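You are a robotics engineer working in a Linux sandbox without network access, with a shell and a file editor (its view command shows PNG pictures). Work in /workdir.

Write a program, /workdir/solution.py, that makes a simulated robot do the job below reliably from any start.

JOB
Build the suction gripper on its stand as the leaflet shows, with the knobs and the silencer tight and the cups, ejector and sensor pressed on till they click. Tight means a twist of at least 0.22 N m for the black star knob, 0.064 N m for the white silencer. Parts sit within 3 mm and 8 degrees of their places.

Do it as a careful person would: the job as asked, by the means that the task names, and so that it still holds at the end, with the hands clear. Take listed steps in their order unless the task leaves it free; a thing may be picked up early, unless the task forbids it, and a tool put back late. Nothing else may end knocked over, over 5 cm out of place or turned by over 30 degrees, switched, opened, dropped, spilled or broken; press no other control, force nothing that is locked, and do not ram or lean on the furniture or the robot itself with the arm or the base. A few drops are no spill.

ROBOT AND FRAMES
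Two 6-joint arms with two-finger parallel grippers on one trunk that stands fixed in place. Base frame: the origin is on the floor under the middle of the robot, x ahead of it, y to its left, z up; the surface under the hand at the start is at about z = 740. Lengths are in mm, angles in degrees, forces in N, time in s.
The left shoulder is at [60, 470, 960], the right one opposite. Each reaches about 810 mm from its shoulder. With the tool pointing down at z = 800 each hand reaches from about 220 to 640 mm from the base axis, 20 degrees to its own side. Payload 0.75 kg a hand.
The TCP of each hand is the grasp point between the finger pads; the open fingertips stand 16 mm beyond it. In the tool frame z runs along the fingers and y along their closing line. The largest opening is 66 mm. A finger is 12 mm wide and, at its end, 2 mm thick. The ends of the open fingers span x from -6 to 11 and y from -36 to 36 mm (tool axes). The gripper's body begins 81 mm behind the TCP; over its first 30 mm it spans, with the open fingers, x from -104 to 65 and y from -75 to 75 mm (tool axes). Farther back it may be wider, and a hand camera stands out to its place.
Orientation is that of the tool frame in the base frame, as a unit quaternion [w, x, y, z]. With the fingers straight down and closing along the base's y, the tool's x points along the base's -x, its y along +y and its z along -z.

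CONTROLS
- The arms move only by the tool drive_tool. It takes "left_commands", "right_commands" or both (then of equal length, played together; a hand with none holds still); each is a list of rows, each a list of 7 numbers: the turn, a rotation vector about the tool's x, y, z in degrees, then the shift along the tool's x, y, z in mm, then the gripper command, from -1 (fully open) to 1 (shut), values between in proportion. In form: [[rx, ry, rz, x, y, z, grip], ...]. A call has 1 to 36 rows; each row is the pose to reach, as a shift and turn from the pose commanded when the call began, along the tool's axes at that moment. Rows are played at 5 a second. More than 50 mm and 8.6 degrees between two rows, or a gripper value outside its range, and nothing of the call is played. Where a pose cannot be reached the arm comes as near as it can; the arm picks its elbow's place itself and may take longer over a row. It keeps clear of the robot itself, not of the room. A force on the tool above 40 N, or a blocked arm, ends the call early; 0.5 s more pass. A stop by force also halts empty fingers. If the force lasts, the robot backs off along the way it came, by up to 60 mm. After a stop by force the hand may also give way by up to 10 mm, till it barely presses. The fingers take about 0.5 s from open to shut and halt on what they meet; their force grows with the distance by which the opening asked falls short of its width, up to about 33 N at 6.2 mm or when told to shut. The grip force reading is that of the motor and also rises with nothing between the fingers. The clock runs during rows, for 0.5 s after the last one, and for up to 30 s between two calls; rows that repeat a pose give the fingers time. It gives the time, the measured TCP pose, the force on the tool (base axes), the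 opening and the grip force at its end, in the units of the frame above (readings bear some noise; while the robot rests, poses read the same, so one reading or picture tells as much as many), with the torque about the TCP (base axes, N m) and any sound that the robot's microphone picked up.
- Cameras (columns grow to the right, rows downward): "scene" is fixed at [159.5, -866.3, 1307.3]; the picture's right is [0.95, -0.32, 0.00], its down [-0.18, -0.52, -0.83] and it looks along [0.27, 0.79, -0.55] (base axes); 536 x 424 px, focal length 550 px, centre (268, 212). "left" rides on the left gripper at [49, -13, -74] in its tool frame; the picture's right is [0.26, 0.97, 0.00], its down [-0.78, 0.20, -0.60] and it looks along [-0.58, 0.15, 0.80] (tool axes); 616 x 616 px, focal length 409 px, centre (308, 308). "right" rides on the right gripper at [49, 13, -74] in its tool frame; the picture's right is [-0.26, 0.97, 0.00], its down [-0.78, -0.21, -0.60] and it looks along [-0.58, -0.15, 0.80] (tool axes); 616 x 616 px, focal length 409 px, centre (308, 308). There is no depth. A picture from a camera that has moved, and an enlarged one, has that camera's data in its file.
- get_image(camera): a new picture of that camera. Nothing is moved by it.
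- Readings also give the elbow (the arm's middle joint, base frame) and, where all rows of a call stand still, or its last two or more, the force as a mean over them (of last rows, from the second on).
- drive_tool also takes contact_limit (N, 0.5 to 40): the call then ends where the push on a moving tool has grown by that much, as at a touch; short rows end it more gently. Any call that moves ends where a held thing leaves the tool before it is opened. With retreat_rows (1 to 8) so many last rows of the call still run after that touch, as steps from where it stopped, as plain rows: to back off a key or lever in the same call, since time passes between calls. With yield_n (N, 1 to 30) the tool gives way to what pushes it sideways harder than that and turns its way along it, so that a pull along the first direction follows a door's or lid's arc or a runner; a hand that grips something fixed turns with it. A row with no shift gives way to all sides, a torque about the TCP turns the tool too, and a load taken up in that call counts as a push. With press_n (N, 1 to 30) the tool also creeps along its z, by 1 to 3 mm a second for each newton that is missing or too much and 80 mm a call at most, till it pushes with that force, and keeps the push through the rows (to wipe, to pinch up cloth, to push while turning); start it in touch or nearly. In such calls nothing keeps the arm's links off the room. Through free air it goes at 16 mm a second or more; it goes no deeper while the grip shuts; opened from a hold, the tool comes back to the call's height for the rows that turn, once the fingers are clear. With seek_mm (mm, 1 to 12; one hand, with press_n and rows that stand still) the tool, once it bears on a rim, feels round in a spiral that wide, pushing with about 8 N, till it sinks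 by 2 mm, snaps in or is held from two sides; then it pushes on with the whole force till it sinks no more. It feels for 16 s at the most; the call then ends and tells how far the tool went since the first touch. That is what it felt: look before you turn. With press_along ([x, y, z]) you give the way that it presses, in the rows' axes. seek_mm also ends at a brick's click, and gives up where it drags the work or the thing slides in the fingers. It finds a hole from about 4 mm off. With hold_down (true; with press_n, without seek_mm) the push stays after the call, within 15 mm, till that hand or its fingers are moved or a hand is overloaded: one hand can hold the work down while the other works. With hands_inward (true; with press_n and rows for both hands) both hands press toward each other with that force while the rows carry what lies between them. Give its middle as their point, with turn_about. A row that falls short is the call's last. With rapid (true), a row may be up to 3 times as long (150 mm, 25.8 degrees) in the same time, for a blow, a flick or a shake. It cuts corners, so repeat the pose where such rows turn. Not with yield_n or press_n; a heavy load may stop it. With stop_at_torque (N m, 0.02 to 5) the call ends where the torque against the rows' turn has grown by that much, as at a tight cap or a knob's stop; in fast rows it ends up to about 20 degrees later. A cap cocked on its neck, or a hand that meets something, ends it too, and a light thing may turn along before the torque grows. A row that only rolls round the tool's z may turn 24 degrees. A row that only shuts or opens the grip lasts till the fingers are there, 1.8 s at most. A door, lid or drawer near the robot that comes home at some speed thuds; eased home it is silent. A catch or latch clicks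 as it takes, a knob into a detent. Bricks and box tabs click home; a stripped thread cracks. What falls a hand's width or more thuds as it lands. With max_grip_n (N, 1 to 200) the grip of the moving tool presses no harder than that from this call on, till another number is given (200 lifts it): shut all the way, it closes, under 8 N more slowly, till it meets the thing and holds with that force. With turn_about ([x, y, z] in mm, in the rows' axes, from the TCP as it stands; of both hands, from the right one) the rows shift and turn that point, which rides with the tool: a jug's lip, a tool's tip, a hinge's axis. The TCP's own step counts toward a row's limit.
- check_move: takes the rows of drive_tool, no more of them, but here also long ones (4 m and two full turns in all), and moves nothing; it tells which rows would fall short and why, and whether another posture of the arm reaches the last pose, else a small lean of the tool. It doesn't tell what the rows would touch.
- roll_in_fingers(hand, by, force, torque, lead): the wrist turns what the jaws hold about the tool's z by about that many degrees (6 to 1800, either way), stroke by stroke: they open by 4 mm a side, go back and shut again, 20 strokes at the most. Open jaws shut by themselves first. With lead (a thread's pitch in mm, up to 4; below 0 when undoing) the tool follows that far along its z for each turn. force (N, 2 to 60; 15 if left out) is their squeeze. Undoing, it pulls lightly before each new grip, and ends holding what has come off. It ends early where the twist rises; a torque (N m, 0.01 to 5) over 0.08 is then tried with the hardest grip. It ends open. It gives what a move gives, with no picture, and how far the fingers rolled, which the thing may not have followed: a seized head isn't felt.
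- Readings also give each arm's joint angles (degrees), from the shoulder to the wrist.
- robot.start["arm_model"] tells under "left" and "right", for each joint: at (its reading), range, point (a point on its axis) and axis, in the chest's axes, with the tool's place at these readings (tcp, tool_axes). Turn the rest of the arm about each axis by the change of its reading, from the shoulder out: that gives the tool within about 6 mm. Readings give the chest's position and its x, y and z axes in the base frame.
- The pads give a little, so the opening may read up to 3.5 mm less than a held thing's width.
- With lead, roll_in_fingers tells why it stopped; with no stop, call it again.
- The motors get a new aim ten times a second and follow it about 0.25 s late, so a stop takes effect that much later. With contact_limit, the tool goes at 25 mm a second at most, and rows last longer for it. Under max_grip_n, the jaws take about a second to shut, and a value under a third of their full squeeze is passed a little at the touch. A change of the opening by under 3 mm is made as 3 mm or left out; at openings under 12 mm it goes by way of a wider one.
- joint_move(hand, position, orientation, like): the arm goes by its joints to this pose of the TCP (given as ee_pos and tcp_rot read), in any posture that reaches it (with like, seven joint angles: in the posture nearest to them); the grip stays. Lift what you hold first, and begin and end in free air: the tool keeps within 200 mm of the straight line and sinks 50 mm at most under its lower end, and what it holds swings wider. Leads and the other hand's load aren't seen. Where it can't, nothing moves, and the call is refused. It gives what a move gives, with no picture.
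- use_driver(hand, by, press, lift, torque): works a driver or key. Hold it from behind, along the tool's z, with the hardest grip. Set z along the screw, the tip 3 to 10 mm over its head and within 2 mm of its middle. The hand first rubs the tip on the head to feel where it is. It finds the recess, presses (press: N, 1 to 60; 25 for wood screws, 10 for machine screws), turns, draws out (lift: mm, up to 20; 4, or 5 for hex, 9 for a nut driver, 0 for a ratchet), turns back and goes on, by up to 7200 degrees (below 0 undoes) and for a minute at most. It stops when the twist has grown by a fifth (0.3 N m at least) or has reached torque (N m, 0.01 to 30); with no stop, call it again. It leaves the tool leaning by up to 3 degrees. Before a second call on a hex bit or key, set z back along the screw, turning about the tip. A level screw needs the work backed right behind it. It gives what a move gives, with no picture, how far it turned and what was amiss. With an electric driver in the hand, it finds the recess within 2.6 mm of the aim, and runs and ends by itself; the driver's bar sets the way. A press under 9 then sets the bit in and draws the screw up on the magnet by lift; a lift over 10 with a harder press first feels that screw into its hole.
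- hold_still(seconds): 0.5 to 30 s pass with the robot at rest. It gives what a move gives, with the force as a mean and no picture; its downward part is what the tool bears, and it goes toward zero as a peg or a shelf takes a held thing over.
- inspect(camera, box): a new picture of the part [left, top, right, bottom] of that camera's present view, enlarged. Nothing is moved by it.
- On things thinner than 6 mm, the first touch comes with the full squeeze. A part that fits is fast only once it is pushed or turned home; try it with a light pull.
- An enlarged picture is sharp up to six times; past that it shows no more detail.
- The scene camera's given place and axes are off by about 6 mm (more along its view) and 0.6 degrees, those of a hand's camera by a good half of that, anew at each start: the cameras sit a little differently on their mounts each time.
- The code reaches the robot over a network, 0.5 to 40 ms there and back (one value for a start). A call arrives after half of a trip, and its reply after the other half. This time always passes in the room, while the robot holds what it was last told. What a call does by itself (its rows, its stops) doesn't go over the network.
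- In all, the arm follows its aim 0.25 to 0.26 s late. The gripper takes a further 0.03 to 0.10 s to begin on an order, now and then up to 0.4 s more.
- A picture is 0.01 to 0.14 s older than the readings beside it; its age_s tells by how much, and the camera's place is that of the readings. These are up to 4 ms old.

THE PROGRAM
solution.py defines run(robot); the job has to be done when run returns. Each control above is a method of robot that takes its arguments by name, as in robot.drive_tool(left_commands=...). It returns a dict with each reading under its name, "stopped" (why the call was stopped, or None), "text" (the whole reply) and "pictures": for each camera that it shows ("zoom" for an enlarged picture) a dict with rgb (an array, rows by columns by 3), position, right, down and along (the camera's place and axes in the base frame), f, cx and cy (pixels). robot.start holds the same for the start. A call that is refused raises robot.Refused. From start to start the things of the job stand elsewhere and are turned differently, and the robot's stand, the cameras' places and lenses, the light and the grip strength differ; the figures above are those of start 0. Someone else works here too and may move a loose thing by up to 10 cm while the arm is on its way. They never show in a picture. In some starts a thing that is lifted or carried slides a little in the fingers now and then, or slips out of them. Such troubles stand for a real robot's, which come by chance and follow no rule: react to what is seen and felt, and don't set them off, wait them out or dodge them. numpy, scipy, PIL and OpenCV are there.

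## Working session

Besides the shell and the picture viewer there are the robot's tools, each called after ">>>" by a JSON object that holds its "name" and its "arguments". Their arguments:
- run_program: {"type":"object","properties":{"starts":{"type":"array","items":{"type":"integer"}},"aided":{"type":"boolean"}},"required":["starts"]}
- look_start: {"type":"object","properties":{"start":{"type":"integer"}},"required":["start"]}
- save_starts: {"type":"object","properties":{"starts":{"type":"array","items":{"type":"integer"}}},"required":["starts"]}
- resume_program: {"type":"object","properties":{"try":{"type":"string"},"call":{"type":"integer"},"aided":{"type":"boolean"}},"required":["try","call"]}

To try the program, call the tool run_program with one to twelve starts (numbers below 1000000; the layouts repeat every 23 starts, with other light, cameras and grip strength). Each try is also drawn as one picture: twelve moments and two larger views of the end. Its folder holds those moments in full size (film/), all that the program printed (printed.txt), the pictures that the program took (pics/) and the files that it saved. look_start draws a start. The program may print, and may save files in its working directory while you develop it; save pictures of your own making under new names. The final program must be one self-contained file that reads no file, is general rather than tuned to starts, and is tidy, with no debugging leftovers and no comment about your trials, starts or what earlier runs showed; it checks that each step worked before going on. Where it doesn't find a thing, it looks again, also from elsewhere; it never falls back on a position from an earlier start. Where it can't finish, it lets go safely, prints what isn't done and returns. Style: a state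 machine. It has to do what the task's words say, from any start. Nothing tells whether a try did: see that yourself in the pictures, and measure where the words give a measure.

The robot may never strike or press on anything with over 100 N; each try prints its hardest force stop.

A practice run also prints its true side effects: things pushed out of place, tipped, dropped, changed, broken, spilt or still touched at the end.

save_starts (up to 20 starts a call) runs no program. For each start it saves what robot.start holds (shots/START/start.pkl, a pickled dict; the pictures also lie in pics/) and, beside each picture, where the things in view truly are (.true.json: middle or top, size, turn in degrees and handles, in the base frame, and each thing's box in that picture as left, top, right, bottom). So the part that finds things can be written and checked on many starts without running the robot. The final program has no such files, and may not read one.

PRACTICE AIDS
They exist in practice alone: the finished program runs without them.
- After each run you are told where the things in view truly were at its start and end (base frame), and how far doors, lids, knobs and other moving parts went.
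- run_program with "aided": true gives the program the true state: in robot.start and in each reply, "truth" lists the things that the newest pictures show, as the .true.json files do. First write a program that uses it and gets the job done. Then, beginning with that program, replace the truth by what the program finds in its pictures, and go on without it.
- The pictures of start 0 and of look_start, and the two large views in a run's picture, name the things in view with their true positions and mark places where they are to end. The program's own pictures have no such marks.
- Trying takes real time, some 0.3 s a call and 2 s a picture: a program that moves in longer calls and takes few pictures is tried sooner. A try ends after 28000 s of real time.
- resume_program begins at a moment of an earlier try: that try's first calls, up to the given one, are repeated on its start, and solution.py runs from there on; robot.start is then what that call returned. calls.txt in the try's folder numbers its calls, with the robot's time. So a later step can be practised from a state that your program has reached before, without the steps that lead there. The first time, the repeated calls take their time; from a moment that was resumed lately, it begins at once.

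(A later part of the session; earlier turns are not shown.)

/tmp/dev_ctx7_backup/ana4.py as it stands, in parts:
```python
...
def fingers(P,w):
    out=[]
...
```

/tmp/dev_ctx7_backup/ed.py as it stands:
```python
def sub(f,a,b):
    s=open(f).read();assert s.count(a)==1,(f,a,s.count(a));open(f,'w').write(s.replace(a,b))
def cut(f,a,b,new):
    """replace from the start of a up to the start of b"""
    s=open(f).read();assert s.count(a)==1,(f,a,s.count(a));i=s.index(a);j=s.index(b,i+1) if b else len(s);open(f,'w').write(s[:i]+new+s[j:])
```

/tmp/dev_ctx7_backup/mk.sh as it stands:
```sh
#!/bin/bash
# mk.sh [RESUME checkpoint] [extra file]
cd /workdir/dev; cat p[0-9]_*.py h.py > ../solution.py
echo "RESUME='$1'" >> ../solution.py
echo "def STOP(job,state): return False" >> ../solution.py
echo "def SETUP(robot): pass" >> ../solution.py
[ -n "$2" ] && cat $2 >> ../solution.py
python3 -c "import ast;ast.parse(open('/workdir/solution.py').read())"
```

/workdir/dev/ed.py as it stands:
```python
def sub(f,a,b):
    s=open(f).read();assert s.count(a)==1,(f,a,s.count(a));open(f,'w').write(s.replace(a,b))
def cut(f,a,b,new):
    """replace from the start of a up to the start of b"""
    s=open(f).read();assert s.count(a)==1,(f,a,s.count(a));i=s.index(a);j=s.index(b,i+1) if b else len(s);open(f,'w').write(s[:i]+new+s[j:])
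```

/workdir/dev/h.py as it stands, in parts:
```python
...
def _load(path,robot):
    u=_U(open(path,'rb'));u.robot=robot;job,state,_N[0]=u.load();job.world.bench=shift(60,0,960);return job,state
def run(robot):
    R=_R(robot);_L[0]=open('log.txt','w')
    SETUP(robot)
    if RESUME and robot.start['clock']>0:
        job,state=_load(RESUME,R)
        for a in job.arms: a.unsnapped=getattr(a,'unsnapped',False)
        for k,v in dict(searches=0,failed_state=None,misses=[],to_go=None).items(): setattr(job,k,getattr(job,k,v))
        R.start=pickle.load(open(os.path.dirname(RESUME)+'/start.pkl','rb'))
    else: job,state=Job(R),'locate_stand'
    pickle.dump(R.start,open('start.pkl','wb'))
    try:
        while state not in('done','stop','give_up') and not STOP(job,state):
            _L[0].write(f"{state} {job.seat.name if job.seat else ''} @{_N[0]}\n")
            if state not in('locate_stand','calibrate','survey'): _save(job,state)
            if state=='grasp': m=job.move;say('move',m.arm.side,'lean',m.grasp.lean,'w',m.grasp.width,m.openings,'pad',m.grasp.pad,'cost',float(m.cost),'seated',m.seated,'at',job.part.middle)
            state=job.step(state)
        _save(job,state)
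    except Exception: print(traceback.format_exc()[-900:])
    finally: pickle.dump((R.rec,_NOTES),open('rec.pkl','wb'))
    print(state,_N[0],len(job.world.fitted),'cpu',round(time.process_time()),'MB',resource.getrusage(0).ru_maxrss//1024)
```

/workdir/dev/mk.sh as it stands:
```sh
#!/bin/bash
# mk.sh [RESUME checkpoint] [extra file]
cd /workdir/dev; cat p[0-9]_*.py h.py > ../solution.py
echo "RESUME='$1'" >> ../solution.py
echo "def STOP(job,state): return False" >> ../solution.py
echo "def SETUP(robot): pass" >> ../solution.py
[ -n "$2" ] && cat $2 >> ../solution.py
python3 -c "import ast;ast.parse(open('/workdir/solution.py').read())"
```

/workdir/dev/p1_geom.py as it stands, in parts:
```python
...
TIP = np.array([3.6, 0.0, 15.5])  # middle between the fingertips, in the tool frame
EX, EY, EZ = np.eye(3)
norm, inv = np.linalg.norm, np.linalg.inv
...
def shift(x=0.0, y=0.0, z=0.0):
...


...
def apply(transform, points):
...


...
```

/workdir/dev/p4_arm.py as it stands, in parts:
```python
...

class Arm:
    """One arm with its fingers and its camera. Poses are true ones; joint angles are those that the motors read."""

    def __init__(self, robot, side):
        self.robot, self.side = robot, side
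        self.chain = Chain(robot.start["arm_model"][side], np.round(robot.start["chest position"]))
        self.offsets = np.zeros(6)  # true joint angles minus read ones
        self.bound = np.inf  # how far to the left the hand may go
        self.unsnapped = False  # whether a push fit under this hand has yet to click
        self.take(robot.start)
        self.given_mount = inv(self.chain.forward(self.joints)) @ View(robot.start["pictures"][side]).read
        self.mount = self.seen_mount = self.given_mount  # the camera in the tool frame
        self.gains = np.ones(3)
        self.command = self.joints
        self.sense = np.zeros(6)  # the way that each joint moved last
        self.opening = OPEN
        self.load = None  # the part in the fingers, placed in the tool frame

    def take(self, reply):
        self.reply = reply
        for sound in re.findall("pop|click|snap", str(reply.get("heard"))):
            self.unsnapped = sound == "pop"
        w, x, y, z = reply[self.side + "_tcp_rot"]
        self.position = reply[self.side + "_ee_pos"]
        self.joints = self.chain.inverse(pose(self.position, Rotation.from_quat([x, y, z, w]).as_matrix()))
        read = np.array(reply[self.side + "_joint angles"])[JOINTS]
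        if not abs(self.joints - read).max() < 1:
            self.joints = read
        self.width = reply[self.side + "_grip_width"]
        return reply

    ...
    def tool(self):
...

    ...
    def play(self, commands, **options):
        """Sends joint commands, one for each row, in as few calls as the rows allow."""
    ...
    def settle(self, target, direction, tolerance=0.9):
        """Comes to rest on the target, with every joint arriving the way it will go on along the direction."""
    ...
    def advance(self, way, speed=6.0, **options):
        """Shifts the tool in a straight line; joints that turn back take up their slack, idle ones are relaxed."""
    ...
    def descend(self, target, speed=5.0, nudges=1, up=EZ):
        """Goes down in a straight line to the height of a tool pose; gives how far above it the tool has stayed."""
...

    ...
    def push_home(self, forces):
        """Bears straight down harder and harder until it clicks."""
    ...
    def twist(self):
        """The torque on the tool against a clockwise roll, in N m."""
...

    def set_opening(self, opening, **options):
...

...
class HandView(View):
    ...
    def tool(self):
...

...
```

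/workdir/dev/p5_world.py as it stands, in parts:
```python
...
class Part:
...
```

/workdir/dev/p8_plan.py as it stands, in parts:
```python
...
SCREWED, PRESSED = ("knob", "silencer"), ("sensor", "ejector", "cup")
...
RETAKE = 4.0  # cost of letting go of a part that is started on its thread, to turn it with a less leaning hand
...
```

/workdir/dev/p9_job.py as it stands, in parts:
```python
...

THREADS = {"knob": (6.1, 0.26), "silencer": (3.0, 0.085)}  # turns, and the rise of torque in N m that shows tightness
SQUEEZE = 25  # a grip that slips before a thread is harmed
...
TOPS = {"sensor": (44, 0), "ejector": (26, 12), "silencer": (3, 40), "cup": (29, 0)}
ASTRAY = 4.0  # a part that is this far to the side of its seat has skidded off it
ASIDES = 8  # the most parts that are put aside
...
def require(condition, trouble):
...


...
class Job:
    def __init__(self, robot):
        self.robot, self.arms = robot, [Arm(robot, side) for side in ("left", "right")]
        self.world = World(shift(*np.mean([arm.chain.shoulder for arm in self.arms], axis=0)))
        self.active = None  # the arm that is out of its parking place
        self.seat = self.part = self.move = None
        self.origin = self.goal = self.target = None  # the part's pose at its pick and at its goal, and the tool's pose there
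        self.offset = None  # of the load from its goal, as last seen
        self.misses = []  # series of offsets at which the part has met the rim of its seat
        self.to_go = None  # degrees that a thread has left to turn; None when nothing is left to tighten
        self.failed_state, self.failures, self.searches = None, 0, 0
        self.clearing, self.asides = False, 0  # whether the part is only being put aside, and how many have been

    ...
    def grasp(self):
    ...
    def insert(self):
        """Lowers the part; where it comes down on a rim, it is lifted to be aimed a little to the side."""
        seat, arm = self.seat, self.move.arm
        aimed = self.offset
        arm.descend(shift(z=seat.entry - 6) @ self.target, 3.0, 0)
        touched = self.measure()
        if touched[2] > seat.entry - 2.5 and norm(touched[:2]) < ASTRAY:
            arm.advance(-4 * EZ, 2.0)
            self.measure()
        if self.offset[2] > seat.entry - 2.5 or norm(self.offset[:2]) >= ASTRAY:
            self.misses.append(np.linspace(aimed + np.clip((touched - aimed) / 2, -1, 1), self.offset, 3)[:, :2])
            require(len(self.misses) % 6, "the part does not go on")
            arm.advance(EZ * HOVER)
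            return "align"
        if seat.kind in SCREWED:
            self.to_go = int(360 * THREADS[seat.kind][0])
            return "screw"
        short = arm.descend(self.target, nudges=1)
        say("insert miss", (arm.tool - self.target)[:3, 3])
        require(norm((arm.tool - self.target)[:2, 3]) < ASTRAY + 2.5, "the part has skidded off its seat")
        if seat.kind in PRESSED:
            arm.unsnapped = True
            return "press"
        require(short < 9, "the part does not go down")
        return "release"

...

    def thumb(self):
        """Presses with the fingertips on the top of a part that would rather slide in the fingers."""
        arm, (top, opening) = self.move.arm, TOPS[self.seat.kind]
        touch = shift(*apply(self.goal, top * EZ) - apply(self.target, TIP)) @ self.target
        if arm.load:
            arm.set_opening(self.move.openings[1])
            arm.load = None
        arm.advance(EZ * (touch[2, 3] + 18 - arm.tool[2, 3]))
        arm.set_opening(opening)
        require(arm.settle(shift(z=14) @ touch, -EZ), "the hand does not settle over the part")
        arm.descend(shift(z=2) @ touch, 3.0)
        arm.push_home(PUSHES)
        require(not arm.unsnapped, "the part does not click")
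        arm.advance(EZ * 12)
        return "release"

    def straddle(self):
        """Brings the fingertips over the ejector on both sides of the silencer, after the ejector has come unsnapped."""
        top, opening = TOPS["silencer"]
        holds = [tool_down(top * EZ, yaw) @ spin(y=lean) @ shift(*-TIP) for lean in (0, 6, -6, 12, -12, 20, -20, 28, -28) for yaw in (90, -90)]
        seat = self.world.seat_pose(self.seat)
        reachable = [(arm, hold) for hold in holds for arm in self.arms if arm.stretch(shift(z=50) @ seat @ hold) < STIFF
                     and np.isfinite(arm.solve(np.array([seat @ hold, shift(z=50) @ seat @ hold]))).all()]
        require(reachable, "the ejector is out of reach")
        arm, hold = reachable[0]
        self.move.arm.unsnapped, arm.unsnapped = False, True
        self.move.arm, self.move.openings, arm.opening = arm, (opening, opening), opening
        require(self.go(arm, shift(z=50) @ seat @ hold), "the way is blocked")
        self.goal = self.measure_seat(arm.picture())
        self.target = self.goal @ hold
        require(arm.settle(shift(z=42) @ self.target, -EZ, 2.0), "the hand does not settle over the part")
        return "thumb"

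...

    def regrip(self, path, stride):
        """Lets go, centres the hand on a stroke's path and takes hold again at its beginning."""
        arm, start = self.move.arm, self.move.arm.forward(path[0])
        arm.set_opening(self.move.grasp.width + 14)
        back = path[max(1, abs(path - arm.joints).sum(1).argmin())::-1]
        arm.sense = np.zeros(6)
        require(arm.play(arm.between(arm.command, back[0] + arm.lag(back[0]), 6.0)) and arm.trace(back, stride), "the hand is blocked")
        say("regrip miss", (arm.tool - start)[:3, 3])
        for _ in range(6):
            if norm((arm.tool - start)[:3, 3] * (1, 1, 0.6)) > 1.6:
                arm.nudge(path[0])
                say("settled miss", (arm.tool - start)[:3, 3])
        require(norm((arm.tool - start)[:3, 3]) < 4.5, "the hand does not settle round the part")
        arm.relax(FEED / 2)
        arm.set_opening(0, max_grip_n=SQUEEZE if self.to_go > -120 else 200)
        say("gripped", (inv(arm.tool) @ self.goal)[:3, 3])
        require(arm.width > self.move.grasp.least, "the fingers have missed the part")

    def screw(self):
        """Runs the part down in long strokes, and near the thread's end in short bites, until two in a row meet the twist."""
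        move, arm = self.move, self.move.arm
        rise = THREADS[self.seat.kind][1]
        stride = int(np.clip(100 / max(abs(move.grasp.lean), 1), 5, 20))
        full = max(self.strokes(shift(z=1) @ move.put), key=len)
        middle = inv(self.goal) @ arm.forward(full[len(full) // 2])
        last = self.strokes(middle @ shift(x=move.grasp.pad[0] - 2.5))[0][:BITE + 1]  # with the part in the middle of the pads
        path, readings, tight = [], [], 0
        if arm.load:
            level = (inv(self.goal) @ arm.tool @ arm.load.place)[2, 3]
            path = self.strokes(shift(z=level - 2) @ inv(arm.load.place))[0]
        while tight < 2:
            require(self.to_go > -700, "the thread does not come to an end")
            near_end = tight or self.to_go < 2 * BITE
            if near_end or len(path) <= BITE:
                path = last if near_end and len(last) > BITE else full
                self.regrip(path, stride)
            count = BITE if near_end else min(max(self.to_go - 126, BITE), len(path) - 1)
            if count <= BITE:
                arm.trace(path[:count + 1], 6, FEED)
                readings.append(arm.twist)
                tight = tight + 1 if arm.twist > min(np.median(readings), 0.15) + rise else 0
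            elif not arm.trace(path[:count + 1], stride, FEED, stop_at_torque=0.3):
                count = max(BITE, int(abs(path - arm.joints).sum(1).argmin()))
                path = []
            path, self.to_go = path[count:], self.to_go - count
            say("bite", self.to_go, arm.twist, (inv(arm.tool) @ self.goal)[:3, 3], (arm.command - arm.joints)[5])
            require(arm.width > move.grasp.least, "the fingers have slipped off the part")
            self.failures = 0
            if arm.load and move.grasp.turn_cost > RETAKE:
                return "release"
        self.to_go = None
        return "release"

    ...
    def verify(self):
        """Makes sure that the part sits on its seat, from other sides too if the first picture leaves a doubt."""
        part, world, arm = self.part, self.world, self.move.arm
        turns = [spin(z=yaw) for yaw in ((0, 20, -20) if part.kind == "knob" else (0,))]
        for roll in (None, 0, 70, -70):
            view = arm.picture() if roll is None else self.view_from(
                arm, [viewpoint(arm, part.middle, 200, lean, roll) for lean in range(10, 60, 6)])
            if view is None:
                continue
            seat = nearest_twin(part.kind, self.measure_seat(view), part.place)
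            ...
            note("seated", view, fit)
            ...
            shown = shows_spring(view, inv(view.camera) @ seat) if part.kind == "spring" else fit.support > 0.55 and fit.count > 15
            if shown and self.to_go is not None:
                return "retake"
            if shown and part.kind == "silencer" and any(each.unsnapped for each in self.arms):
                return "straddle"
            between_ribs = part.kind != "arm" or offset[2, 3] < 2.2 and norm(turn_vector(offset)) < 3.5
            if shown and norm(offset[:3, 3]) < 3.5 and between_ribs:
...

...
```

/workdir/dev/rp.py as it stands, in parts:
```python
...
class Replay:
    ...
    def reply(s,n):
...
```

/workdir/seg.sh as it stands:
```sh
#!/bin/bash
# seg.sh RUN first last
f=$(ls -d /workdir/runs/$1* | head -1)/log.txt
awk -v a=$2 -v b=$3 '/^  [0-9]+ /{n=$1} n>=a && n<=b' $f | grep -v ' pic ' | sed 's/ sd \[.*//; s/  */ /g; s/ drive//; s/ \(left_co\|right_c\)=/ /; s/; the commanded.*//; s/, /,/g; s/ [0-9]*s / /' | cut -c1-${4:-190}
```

```bash
cd /workdir/dev; grep -n "unsnapped" p*.py | cut -c1-170; grep -n "silencer" p1_geom.py | cut -c1-220; sed -n 283,302p p9_job.py
```

```text
p4_arm.py:23:        self.unsnapped = False  # whether a push fit under this hand has yet to click
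p4_arm.py:36:            self.unsnapped = sound == "pop"
p4_arm.py:184:            if not self.unsnapped or not self.play(start + np.outer([*np.linspace(last, force, 6)[1:], force, force, force], beyond)):
p9_job.py:256:        arm.load, arm.unsnapped = Part(part.kind, inv(move.put)), False
p9_job.py:354:            arm.unsnapped = True
p9_job.py:361:        return "thumb" if self.move.arm.unsnapped else "release"
p9_job.py:375:        require(not arm.unsnapped, "the part does not click")
p9_job.py:380:        """Brings the fingertips over the ejector on both sides of the silencer, after the ejector has come unsnapped."""
p9_job.py:388:        self.move.arm.unsnapped, arm.unsnapped = False, True
p9_job.py:476:        return "thumb" if arm.unsnapped and part.kind in PRESSED else "verify"
p9_job.py:504:            if shown and part.kind == "silencer" and any(each.unsnapped for each in self.arms):
221:    "silencer": [rod("black", 9, 0, 9.7), round_solid("white", [(8.9, 9.7), (8.9, 32.6), (7.5, 34)])],
228:# and the hand's shadow turns the silencer grey.
231:             silencer=[SHAPES["silencer"][0], Solid("steel", SHAPES["silencer"][1].corners)])
        fit = track(view, STAND, inv(view.camera) @ world.stand, [0.3, 0.3, 0.3, 2, 2, 1.5], view.bodies(held + fitted),
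                    inv(world.stand) @ world.seat_pose(seat), 6.0)
        note("stand", view, fit)
        require(fit.support > 0.4 or fit.expected < 120, "the stand is not where it was")
        drift = view.camera @ fit.place @ inv(world.stand) if fit.support > 0.4 and fit.count > 25 else np.eye(4)
        say("drift", step_vector(inv(world.seat_pose(seat)) @ drift @ world.seat_pose(seat)))
        base = world.fitted.get(seat.base)
        solids, place = (CLOSE[base.kind], base.place) if base else (ON_BEAM, world.stand)
        others = [(STAND if base else CRADLE, drift @ world.stand)]
        others += [(SHAPES[part.kind], drift @ part.place) for part in world.fitted.values() if part is not base]
        fit = Fit(view, solids, inv(view.camera) @ drift @ place, [0.3, 0.3, 0.8, 1.5, 1.5, 0.4], view.bodies(held + others),
                  (9, 5, 3, 2), shift(*seat.place[:3, 3]))
        note("base", view, fit)
        say("base", step_vector(inv(drift @ place @ seat.place) @ view.camera @ fit.place @ seat.place))
        return (view.camera @ fit.place if fit.count > 12 else drift @ place) @ seat.place

    def measure(self):
        """Looks at the load and at its goal; gives the load's offset from the goal, in the base frame."""
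        move, arm = self.move, self.move.arm
        require(arm.width > move.grasp.least, "the part has left the fingers")
```

```bash
cd /workdir/dev; python3 - <<'E'
from ed import *
sub('p4_arm.py','''class Arm:
''','''class Microphone:
    """Follows by ear whether a push fit has yet to click, or has popped out again."""

    def __init__(self):
        self.unsnapped = False

    def listen(self, reply):
        for sound in re.findall("pop|click|snap", str(reply.get("heard"))):
            self.unsnapped = sound == "pop"


class Arm:
''')
sub('p4_arm.py','''    def __init__(self, robot, side):
        self.robot, self.side = robot, side
''','''    def __init__(self, robot, side, microphone):
        self.robot, self.side, self.microphone = robot, side, microphone
''')
sub('p4_arm.py','''        self.unsnapped = False  # whether a push fit under this hand has yet to click
''','')
sub('p4_arm.py','''        for sound in re.findall("pop|click|snap", str(reply.get("heard"))):
            self.unsnapped = sound == "pop"
        w, x''','''        self.microphone.listen(reply)
        w, x''')
sub('p4_arm.py','''            if not self.unsnapped or not self.play(start + np.outer([*np.linspace(last, force, 6)[1:], force, force, force], beyond)):
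''','''            ramp = [*np.linspace(last, force, 6)[1:], force, force, force]
            if not self.microphone.unsnapped or not self.play(start + np.outer(ramp, beyond)):
''')
sub('p9_job.py','''        self.robot, self.arms = robot, [Arm(robot, side) for side in ("left", "right")]
''','''        self.robot, self.microphone = robot, Microphone()
        self.arms = [Arm(robot, side, self.microphone) for side in ("left", "right")]
''')
sub('p9_job.py','arm.load, arm.unsnapped = Part(part.kind, inv(move.put)), False','arm.load = Part(part.kind, inv(move.put))')
sub('p9_job.py','''        aimed = self.offset
''','''        aimed = self.offset
        self.microphone.unsnapped |= seat.kind in PRESSED
''')
sub('p9_job.py','''            arm.unsnapped = True
            return "press"''','''            return "press"''')
sub('p9_job.py','"thumb" if self.move.arm.unsnapped else','"thumb" if self.microphone.unsnapped else')
cut('p9_job.py','    def thumb(self):','    def straddle(self):','''    def thumb(self):
        """Presses with the fingertips on the top of a part that would rather slide in the fingers."""
        arm = self.move.arm
        if arm.load:
            arm.set_opening(self.move.openings[1])
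            arm.load = None
        for top, opening in TOPS[self.seat.kind]:
            touch = shift(*apply(self.goal, top * EZ) - apply(self.target, TIP)) @ self.target
            if self.microphone.unsnapped:
                arm.advance(EZ * max(touch[2, 3] + 18 - arm.tool[2, 3], 8))
                arm.set_opening(opening)
                require(arm.settle(shift(z=14) @ touch, -EZ), "the hand does not settle over the part")
                arm.descend(shift(z=2) @ touch, 3.0)
                arm.push_home(PUSHES)
        require(not self.microphone.unsnapped, "the part does not click")
        arm.advance(EZ * 12)
        return "release"

''')
sub('p9_job.py','''        top, opening = TOPS["silencer"]
''','''        top, opening = TOPS["silencer"][-1]
''')
sub('p9_job.py','''        self.move.arm.unsnapped, arm.unsnapped = False, True
''','')
sub('p9_job.py','"thumb" if arm.unsnapped and part.kind in PRESSED','"thumb" if self.microphone.unsnapped and part.kind in PRESSED')
sub('p9_job.py','''            if shown and self.to_go is not None:
                return "retake"
            if shown and part.kind == "silencer" and any(each.unsnapped for each in self.arms):
                return "straddle"
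''','''            if shown and part.kind == "silencer" and self.microphone.unsnapped:
                return "straddle"
            if shown and self.to_go is not None:
                return "retake"
''')
cut('p9_job.py','THREADS = {','ASTRAY =','''# Turns to run down, the grip in N while doing so, and the rise of torque in N m that shows tightness.
# A firm grip on the silencer can lever the ejector out of its catch, so it is kept for the last twist.
THREADS = {"knob": (6.1, 25, 0.26), "silencer": (3.4, 4, 0.085)}
SQUEEZE = 25  # a grip that tightens a thread and slips before it is harmed
BITE = 18  # fingers that slip on a tight part walk off it, so they turn no farther at a time near the thread's end
FEED = 7.0  # the push that makes the hand follow a thread, in N
PUSHES = (7, 13, 19, 26, 31)
# How high over a seat the fingertips press, and their opening. Under the silencer, the ejector is first seated, then latched.
TOPS = {"sensor": [(44, 0)], "ejector": [(26, 12)], "silencer": [(34, 0), (3, 40)], "cup": [(29, 0)]}
''')
sub('p9_job.py','def regrip(self, path, stride):','def regrip(self, path, stride, grip):')
sub('p9_job.py','max_grip_n=SQUEEZE if self.to_go > -120 else 200)','max_grip_n=grip)')
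sub('p9_job.py','''        rise = THREADS[self.seat.kind][1]
''','''        _, grip, rise = THREADS[self.seat.kind]
''')
sub('p9_job.py','''        if arm.load:
            level =''','''        if arm.load:
            arm.set_opening(0, max_grip_n=grip)
            level =''')
sub('p9_job.py','''                self.regrip(path, stride)
''','''                self.regrip(path, stride, 200 if self.to_go <= -120 else SQUEEZE if near_end else grip)
''')
sub('p9_job.py','''            if arm.load and move.grasp.turn_cost > RETAKE:
''','''            if tight < 2 and (self.microphone.unsnapped or arm.load and move.grasp.turn_cost > RETAKE):
''')
sub('h.py',"""job.world.bench=shift(60,0,960);return job,state""","""job.world.bench=shift(60,0,960)
    if not hasattr(job,'microphone'):
        job.microphone=Microphone();job.microphone.unsnapped=any(getattr(a,'unsnapped',False) for a in job.arms)
        for a in job.arms: a.microphone=job.microphone
    return job,state""")
sub('h.py',"""        for a in job.arms: a.unsnapped=getattr(a,'unsnapped',False)
""","")
E
sed -n '/    def screw/,/    def retake/p' p9_job.py; for r in 16 17 19 24; do grep -n "^insert silencer\|^screw silencer" ../runs/045_start$r/log.txt; done
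```

```text
    def screw(self):
        """Runs the part down in long strokes, and near the thread's end in short bites, until two in a row meet the twist."""
        move, arm = self.move, self.move.arm
        _, grip, rise = THREADS[self.seat.kind]
        stride = int(np.clip(100 / max(abs(move.grasp.lean), 1), 5, 20))
        full = max(self.strokes(shift(z=1) @ move.put), key=len)
        middle = inv(self.goal) @ arm.forward(full[len(full) // 2])
        last = self.strokes(middle @ shift(x=move.grasp.pad[0] - 2.5))[0][:BITE + 1]  # with the part in the middle of the pads
        path, readings, tight = [], [], 0
        if arm.load:
            arm.set_opening(0, max_grip_n=grip)
            level = (inv(self.goal) @ arm.tool @ arm.load.place)[2, 3]
            path = self.strokes(shift(z=level - 2) @ inv(arm.load.place))[0]
        while tight < 2:
            require(self.to_go > -700, "the thread does not come to an end")
            near_end = tight or self.to_go < 2 * BITE
            if near_end or len(path) <= BITE:
                path = last if near_end and len(last) > BITE else full
                self.regrip(path, stride, 200 if self.to_go <= -120 else SQUEEZE if near_end else grip)
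            count = BITE if near_end else min(max(self.to_go - 126, BITE), len(path) - 1)
            if count <= BITE:
                arm.trace(path[:count + 1], 6, FEED)
                readings.append(arm.twist)
                tight = tight + 1 if arm.twist > min(np.median(readings), 0.15) + rise else 0
            elif not arm.trace(path[:count + 1], stride, FEED, stop_at_torque=0.3):
                count = max(BITE, int(abs(path - arm.joints).sum(1).argmin()))
                path = []
            path, self.to_go = path[count:], self.to_go - count
            say("bite", self.to_go, arm.twist, (inv(arm.tool) @ self.goal)[:3, 3], (arm.command - arm.joints)[5])
            require(arm.width > move.grasp.least, "the fingers have slipped off the part")
            self.failures = 0
            if tight < 2 and (self.microphone.unsnapped or arm.load and move.grasp.turn_cost > RETAKE):
                return "release"
        self.to_go = None
        return "release"

    def retake(self):
986:insert silencer @514
996:screw silencer @516
1059:insert silencer @544
1069:screw silencer @546
1095:screw silencer @557
1058:insert silencer @545
1068:screw silencer @547
1162:insert silencer @610
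1172:screw silencer @612
```

```bash
cd /workdir/dev; python3 - <<'E'
from ed import *
sub('p9_job.py','''        _, grip, rise = THREADS[self.seat.kind]
''','''        _, running, rise = THREADS[self.seat.kind]
''')
sub('p9_job.py','arm.set_opening(0, max_grip_n=grip)\n            level','arm.set_opening(0, max_grip_n=running)\n            level')
sub('p9_job.py','''            if near_end or len(path) <= BITE:
''','''            grip = 200 if self.to_go <= -120 else SQUEEZE if near_end else running
            if near_end or len(path) <= BITE:
''')
sub('p9_job.py','self.regrip(path, stride, 200 if self.to_go <= -120 else SQUEEZE if near_end else grip)','self.regrip(path, stride, grip)')
sub('p9_job.py','tight = tight + 1 if arm.twist >','tight = tight + 1 if grip >= SQUEEZE and arm.twist >')
E
cat > x9.py <<'E'
PATIENCE=4
def STOP(job,state): return 'silencer' in job.world.fitted
_say=say
def say(*a):
    if a[0] in('bite','gripped'):
        a+=tuple((t['name'][:5],t['centre'][2],t['yaw'],t['tilt']) for t in _LAST.get('truth',[]) if 'silencer' in t['name'] or 'ejector' in t['name'])
    _say(*a)
E
./mk.sh /workdir/runs/045_start19/ck_545_insert.pkl x9.py
```

```text
(no output)
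```

>>> {"name": "resume_program", "arguments": {"try": "045_start19", "call": 545, "aided": true}}

```text
start 19: the program ran to its end; ended at 1266 s after 103 calls; force stops 0; side effects: none; picture: runs/046_start19/film.png
truly, at the start (base frame, mm): green spring middle [569.0, 349.0, 751.0], turned 44.0 degrees; red cross arm middle [256.0, 558.0, 769.0], turned -174.0 degrees; red cross arm middle [451.0, -239.0, 769.0], turned -75.0 degrees; green spring middle [577.0, 535.0, 751.0], turned 36.0 degrees; green spring middle [559.0, -70.0, 751.0], turned -43.0 degrees; brass collar middle [560.0, 311.0, 746.0], turned 86.0 degrees; brass collar middle [551.0, 385.0, 746.0], turned 17.0 degrees; brass collar middle [509.0, 80.0, 746.0], turned 94.0 degrees; green spring middle [419.0, -35.0, 751.0], turned -99.0 degrees; brass collar middle [396.0, 79.0, 746.0], turned 174.0 degrees; blue suction cup middle [339.0, 525.0, 754.0], turned 6.0 degrees; blue suction cup middle [443.0, 606.0, 754.0], turned 145.0 degrees; black star knob middle [581.0, 161.0, 753.0], turned 83.0 degrees; blue suction cup middle [556.0, 220.0, 754.0], turned -58.0 degrees; blue suction cup middle [248.0, 124.0, 754.0], turned 62.0 degrees; grey vacuum ejector middle [429.0, 497.0, 751.0], turned 158.0 degrees
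truly, at the end (base frame, mm): green spring middle [569.0, 349.0, 751.0], turned 44.0 degrees; red cross arm middle [399.0, 391.0, 819.0], turned 90.0 degrees; red cross arm middle [400.0, 171.0, 819.0], turned 90.0 degrees; green spring middle [577.0, 535.0, 751.0], turned 36.0 degrees; green spring middle [559.0, -70.0, 751.0], turned -43.0 degrees; brass collar middle [560.0, 311.0, 746.0], turned 86.0 degrees; brass collar middle [551.0, 385.0, 746.0], turned 17.0 degrees; brass collar middle [509.0, 80.0, 746.0], turned 94.0 degrees; green spring middle [419.0, -35.0, 751.0], turned -99.0 degrees; blue suction cup middle [339.0, 525.0, 754.0], turned 6.0 degrees; blue suction cup middle [443.0, 606.0, 754.0], turned 145.0 degrees; black star knob middle [399.0, 391.0, 815.0], turned 80.0 degrees; blue suction cup middle [556.0, 220.0, 754.0], turned -58.0 degrees; blue suction cup middle [248.0, 124.0, 754.0], turned 62.0 degrees; grey vacuum ejector middle [399.0, 309.0, 808.0], turned -90.0 degrees; black star knob middle [399.0, 171.0, 815.0], turned 170.0 degrees
choose 648 7 cpu 4 MB 134
```

```bash
cd /workdir; cat > bs.sh <<'E'
#!/bin/bash
f=$(ls -d /workdir/runs/$1* | head -1)/log.txt
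grep "^[a-z]\|bite\|gripped\|heard\|PRINT\|stopped" $f | sed 's/  */ /g; s/ drive//; s/, /,/g; s/ p\[.*heard/ heard/' | cut -c1-130
E
chmod +x bs.sh; ./bs.sh 046; ./seg.sh 046 546 560 140 | grep -v "sup \|drift"
```

```text
insert silencer @545
screw silencer @547
 bite 1044 0.15 [ 0.2 -0.8 29.9] -0.32 ('grey ',808.0,-90.0,0)
 gripped [-1.4 -1.3 31.3] ('grey ',808.0,-90.0,0)
 bite 701 0.08 [-0.3 -0.8 30.3] -0.11 ('grey ',808.0,-90.0,0)
 gripped [-2.2 -0.9 30.2] ('grey ',808.0,-90.0,0)
 bite 358 0.12 [-0.1 -0.7 29. ] -0.13 ('grey ',808.0,-90.0,0)
 gripped [-0. -0.9 29.2] ('grey ',808.0,-90.0,0)
 bite 126 0.20 [-1.7 1.3 28.5] -0.36 ('grey ',808.0,-90.0,0)
 bite 108 0.10 [-2.6 1.1 28.6] 0.02 ('grey ',808.0,-90.0,0)
 bite 90 0.09 [-4.1 1.3 28.7] -0.44 ('grey ',808.0,-90.0,0)
 583 1161s l left_co=4 heard: pop
 bite 72 0.11 [-3.7 1.9 29.6] -0.03 ('grey ',810.0,-90.0,3)
release silencer @583
verify silencer @586
straddle silencer @587
thumb silencer @591
 612 1215s l left_co=8 heard: snap
release silencer @614
verify silencer @617
retake silencer @618
screw silencer @623
 gripped [ 1. -0.4 29.6] ('grey ',808.0,-90.0,0)
 bite 54 0.10 [-1.1 -0.3 29.5] 0.05 ('grey ',808.0,-90.0,0)
 bite 36 0.21 [-0. -0.7 29.2] -0.74 ('grey ',808.0,-90.0,0)
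 bite 18 0.25 [-0.3 -0.8 28.9] -0.30 ('grey ',808.0,-90.0,0)
 gripped [ 2.4 0.2 31.6] ('grey ',808.0,-90.0,0)
 bite 0 0.39 [ 2.7 0.6 31.5] -0.54 ('grey ',808.0,-90.0,0)
 gripped [ 1.8 0.2 29.9] ('grey ',808.0,-90.0,0)
 bite -18 0.36 [ 2.7 0.6 29.8] -0.80 ('grey ',808.0,-90.0,0)
release silencer @644
verify silencer @647
 PRINT choose 648 7 cpu 4 MB 134
 546 l 6 p[400.2,308.1,847.3] F[-0.62,-0.03,10.4] M[0.14,0.27,0.06] w16.6 g32.9 
 in hand [-0.6 -1.2 -0.2 0.3 -0.1 -1.4]
 base [-0. 0. -0. -0.6 0.3 0.1]
 OFFSET [-0.5 -0.3 4.2] [ 0.4 -0.8 0. ]
screw silencer @547
 548 l 2 max_gri=4 p[400.3,308.0,847.1] F[-1.34,0.68,9.06] M[0.14,0.08,0.03] w17.2 g6.1 
 549 l 8 p[399.6,307.5,845.1] F[6.7,-5.0,2.0] M[0.07,0.04,0.08] w17.6 g3.9 
 550 l 2 p[399.6,307.5,845.0] F[5.0,-3.6,1.2] M[0.02,0.03,0.15] w17.4 g3.6 
 bite 1044 0.15 [ 0.2 -0.8 29.9] -0.32 ('grey ',808.0,-90.0,0)
 551 l 2 p[399.0,309.3,844.6] F[3.88,-3.31,0.25] M[-0.02,-0.09,0.12] w31.5 g0.0 
 552 l 2 p[400.0,307.8,848.3] F[-6.4,3.5,1.0] M[-0.04,-0.13,-0.15] w31.5 g0.0 
 553 l 9 p[401.7,306.9,848.4] F[0.7,-1.1,1.3] M[-0.01,0.12,-0.07] w31.5 g0.0 
 554 l 9 p[401.1,307.6,848.2] F[-3.2,1.8,0.4] M[-0.01,-0.03,-0.06] w31.5 g0.0 
 555 l 1 p[401.4,307.9,848.2] F[-2.6,1.4,0.68] M[0.0,0.09,-0.05] w31.5 g0.0 
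 regrip miss [ 0.6 -0.6 2.7]
 556 l 4 p[401.7,307.4,846.4] F[-1.82,0.58,2.11] M[0.01,-0.11,-0.09] w31.5 g0.0 
 settled miss [ 1. -1.1 0.9]
 557 l 3 p[401.5,307.5,846.4] F[-0.2,-0.2,2.6] M[0.0,0.07,-0.02] w31.5 g0.1 
 558 l 2 max_gri=4 p[401.2,306.9,846.3] F[0.48,-0.34,1.8] M[0.06,0.11,0.06] w17.2 g5.7 
 gripped [-1.4 -1.3 31.3] ('grey ',808.0,-90.0,0)
 559 l 9 p[398.5,308.4,845.7] F[-6.5,1.4,4.9] M[-0.14,-0.05,0.13] w17.2 g5.6 
 560 l 9 p[400.8,307.7,845.3] F[0.6,-2.5,2.2] M[0.12,-0.03,0.07] w17.2 g5.3 
```

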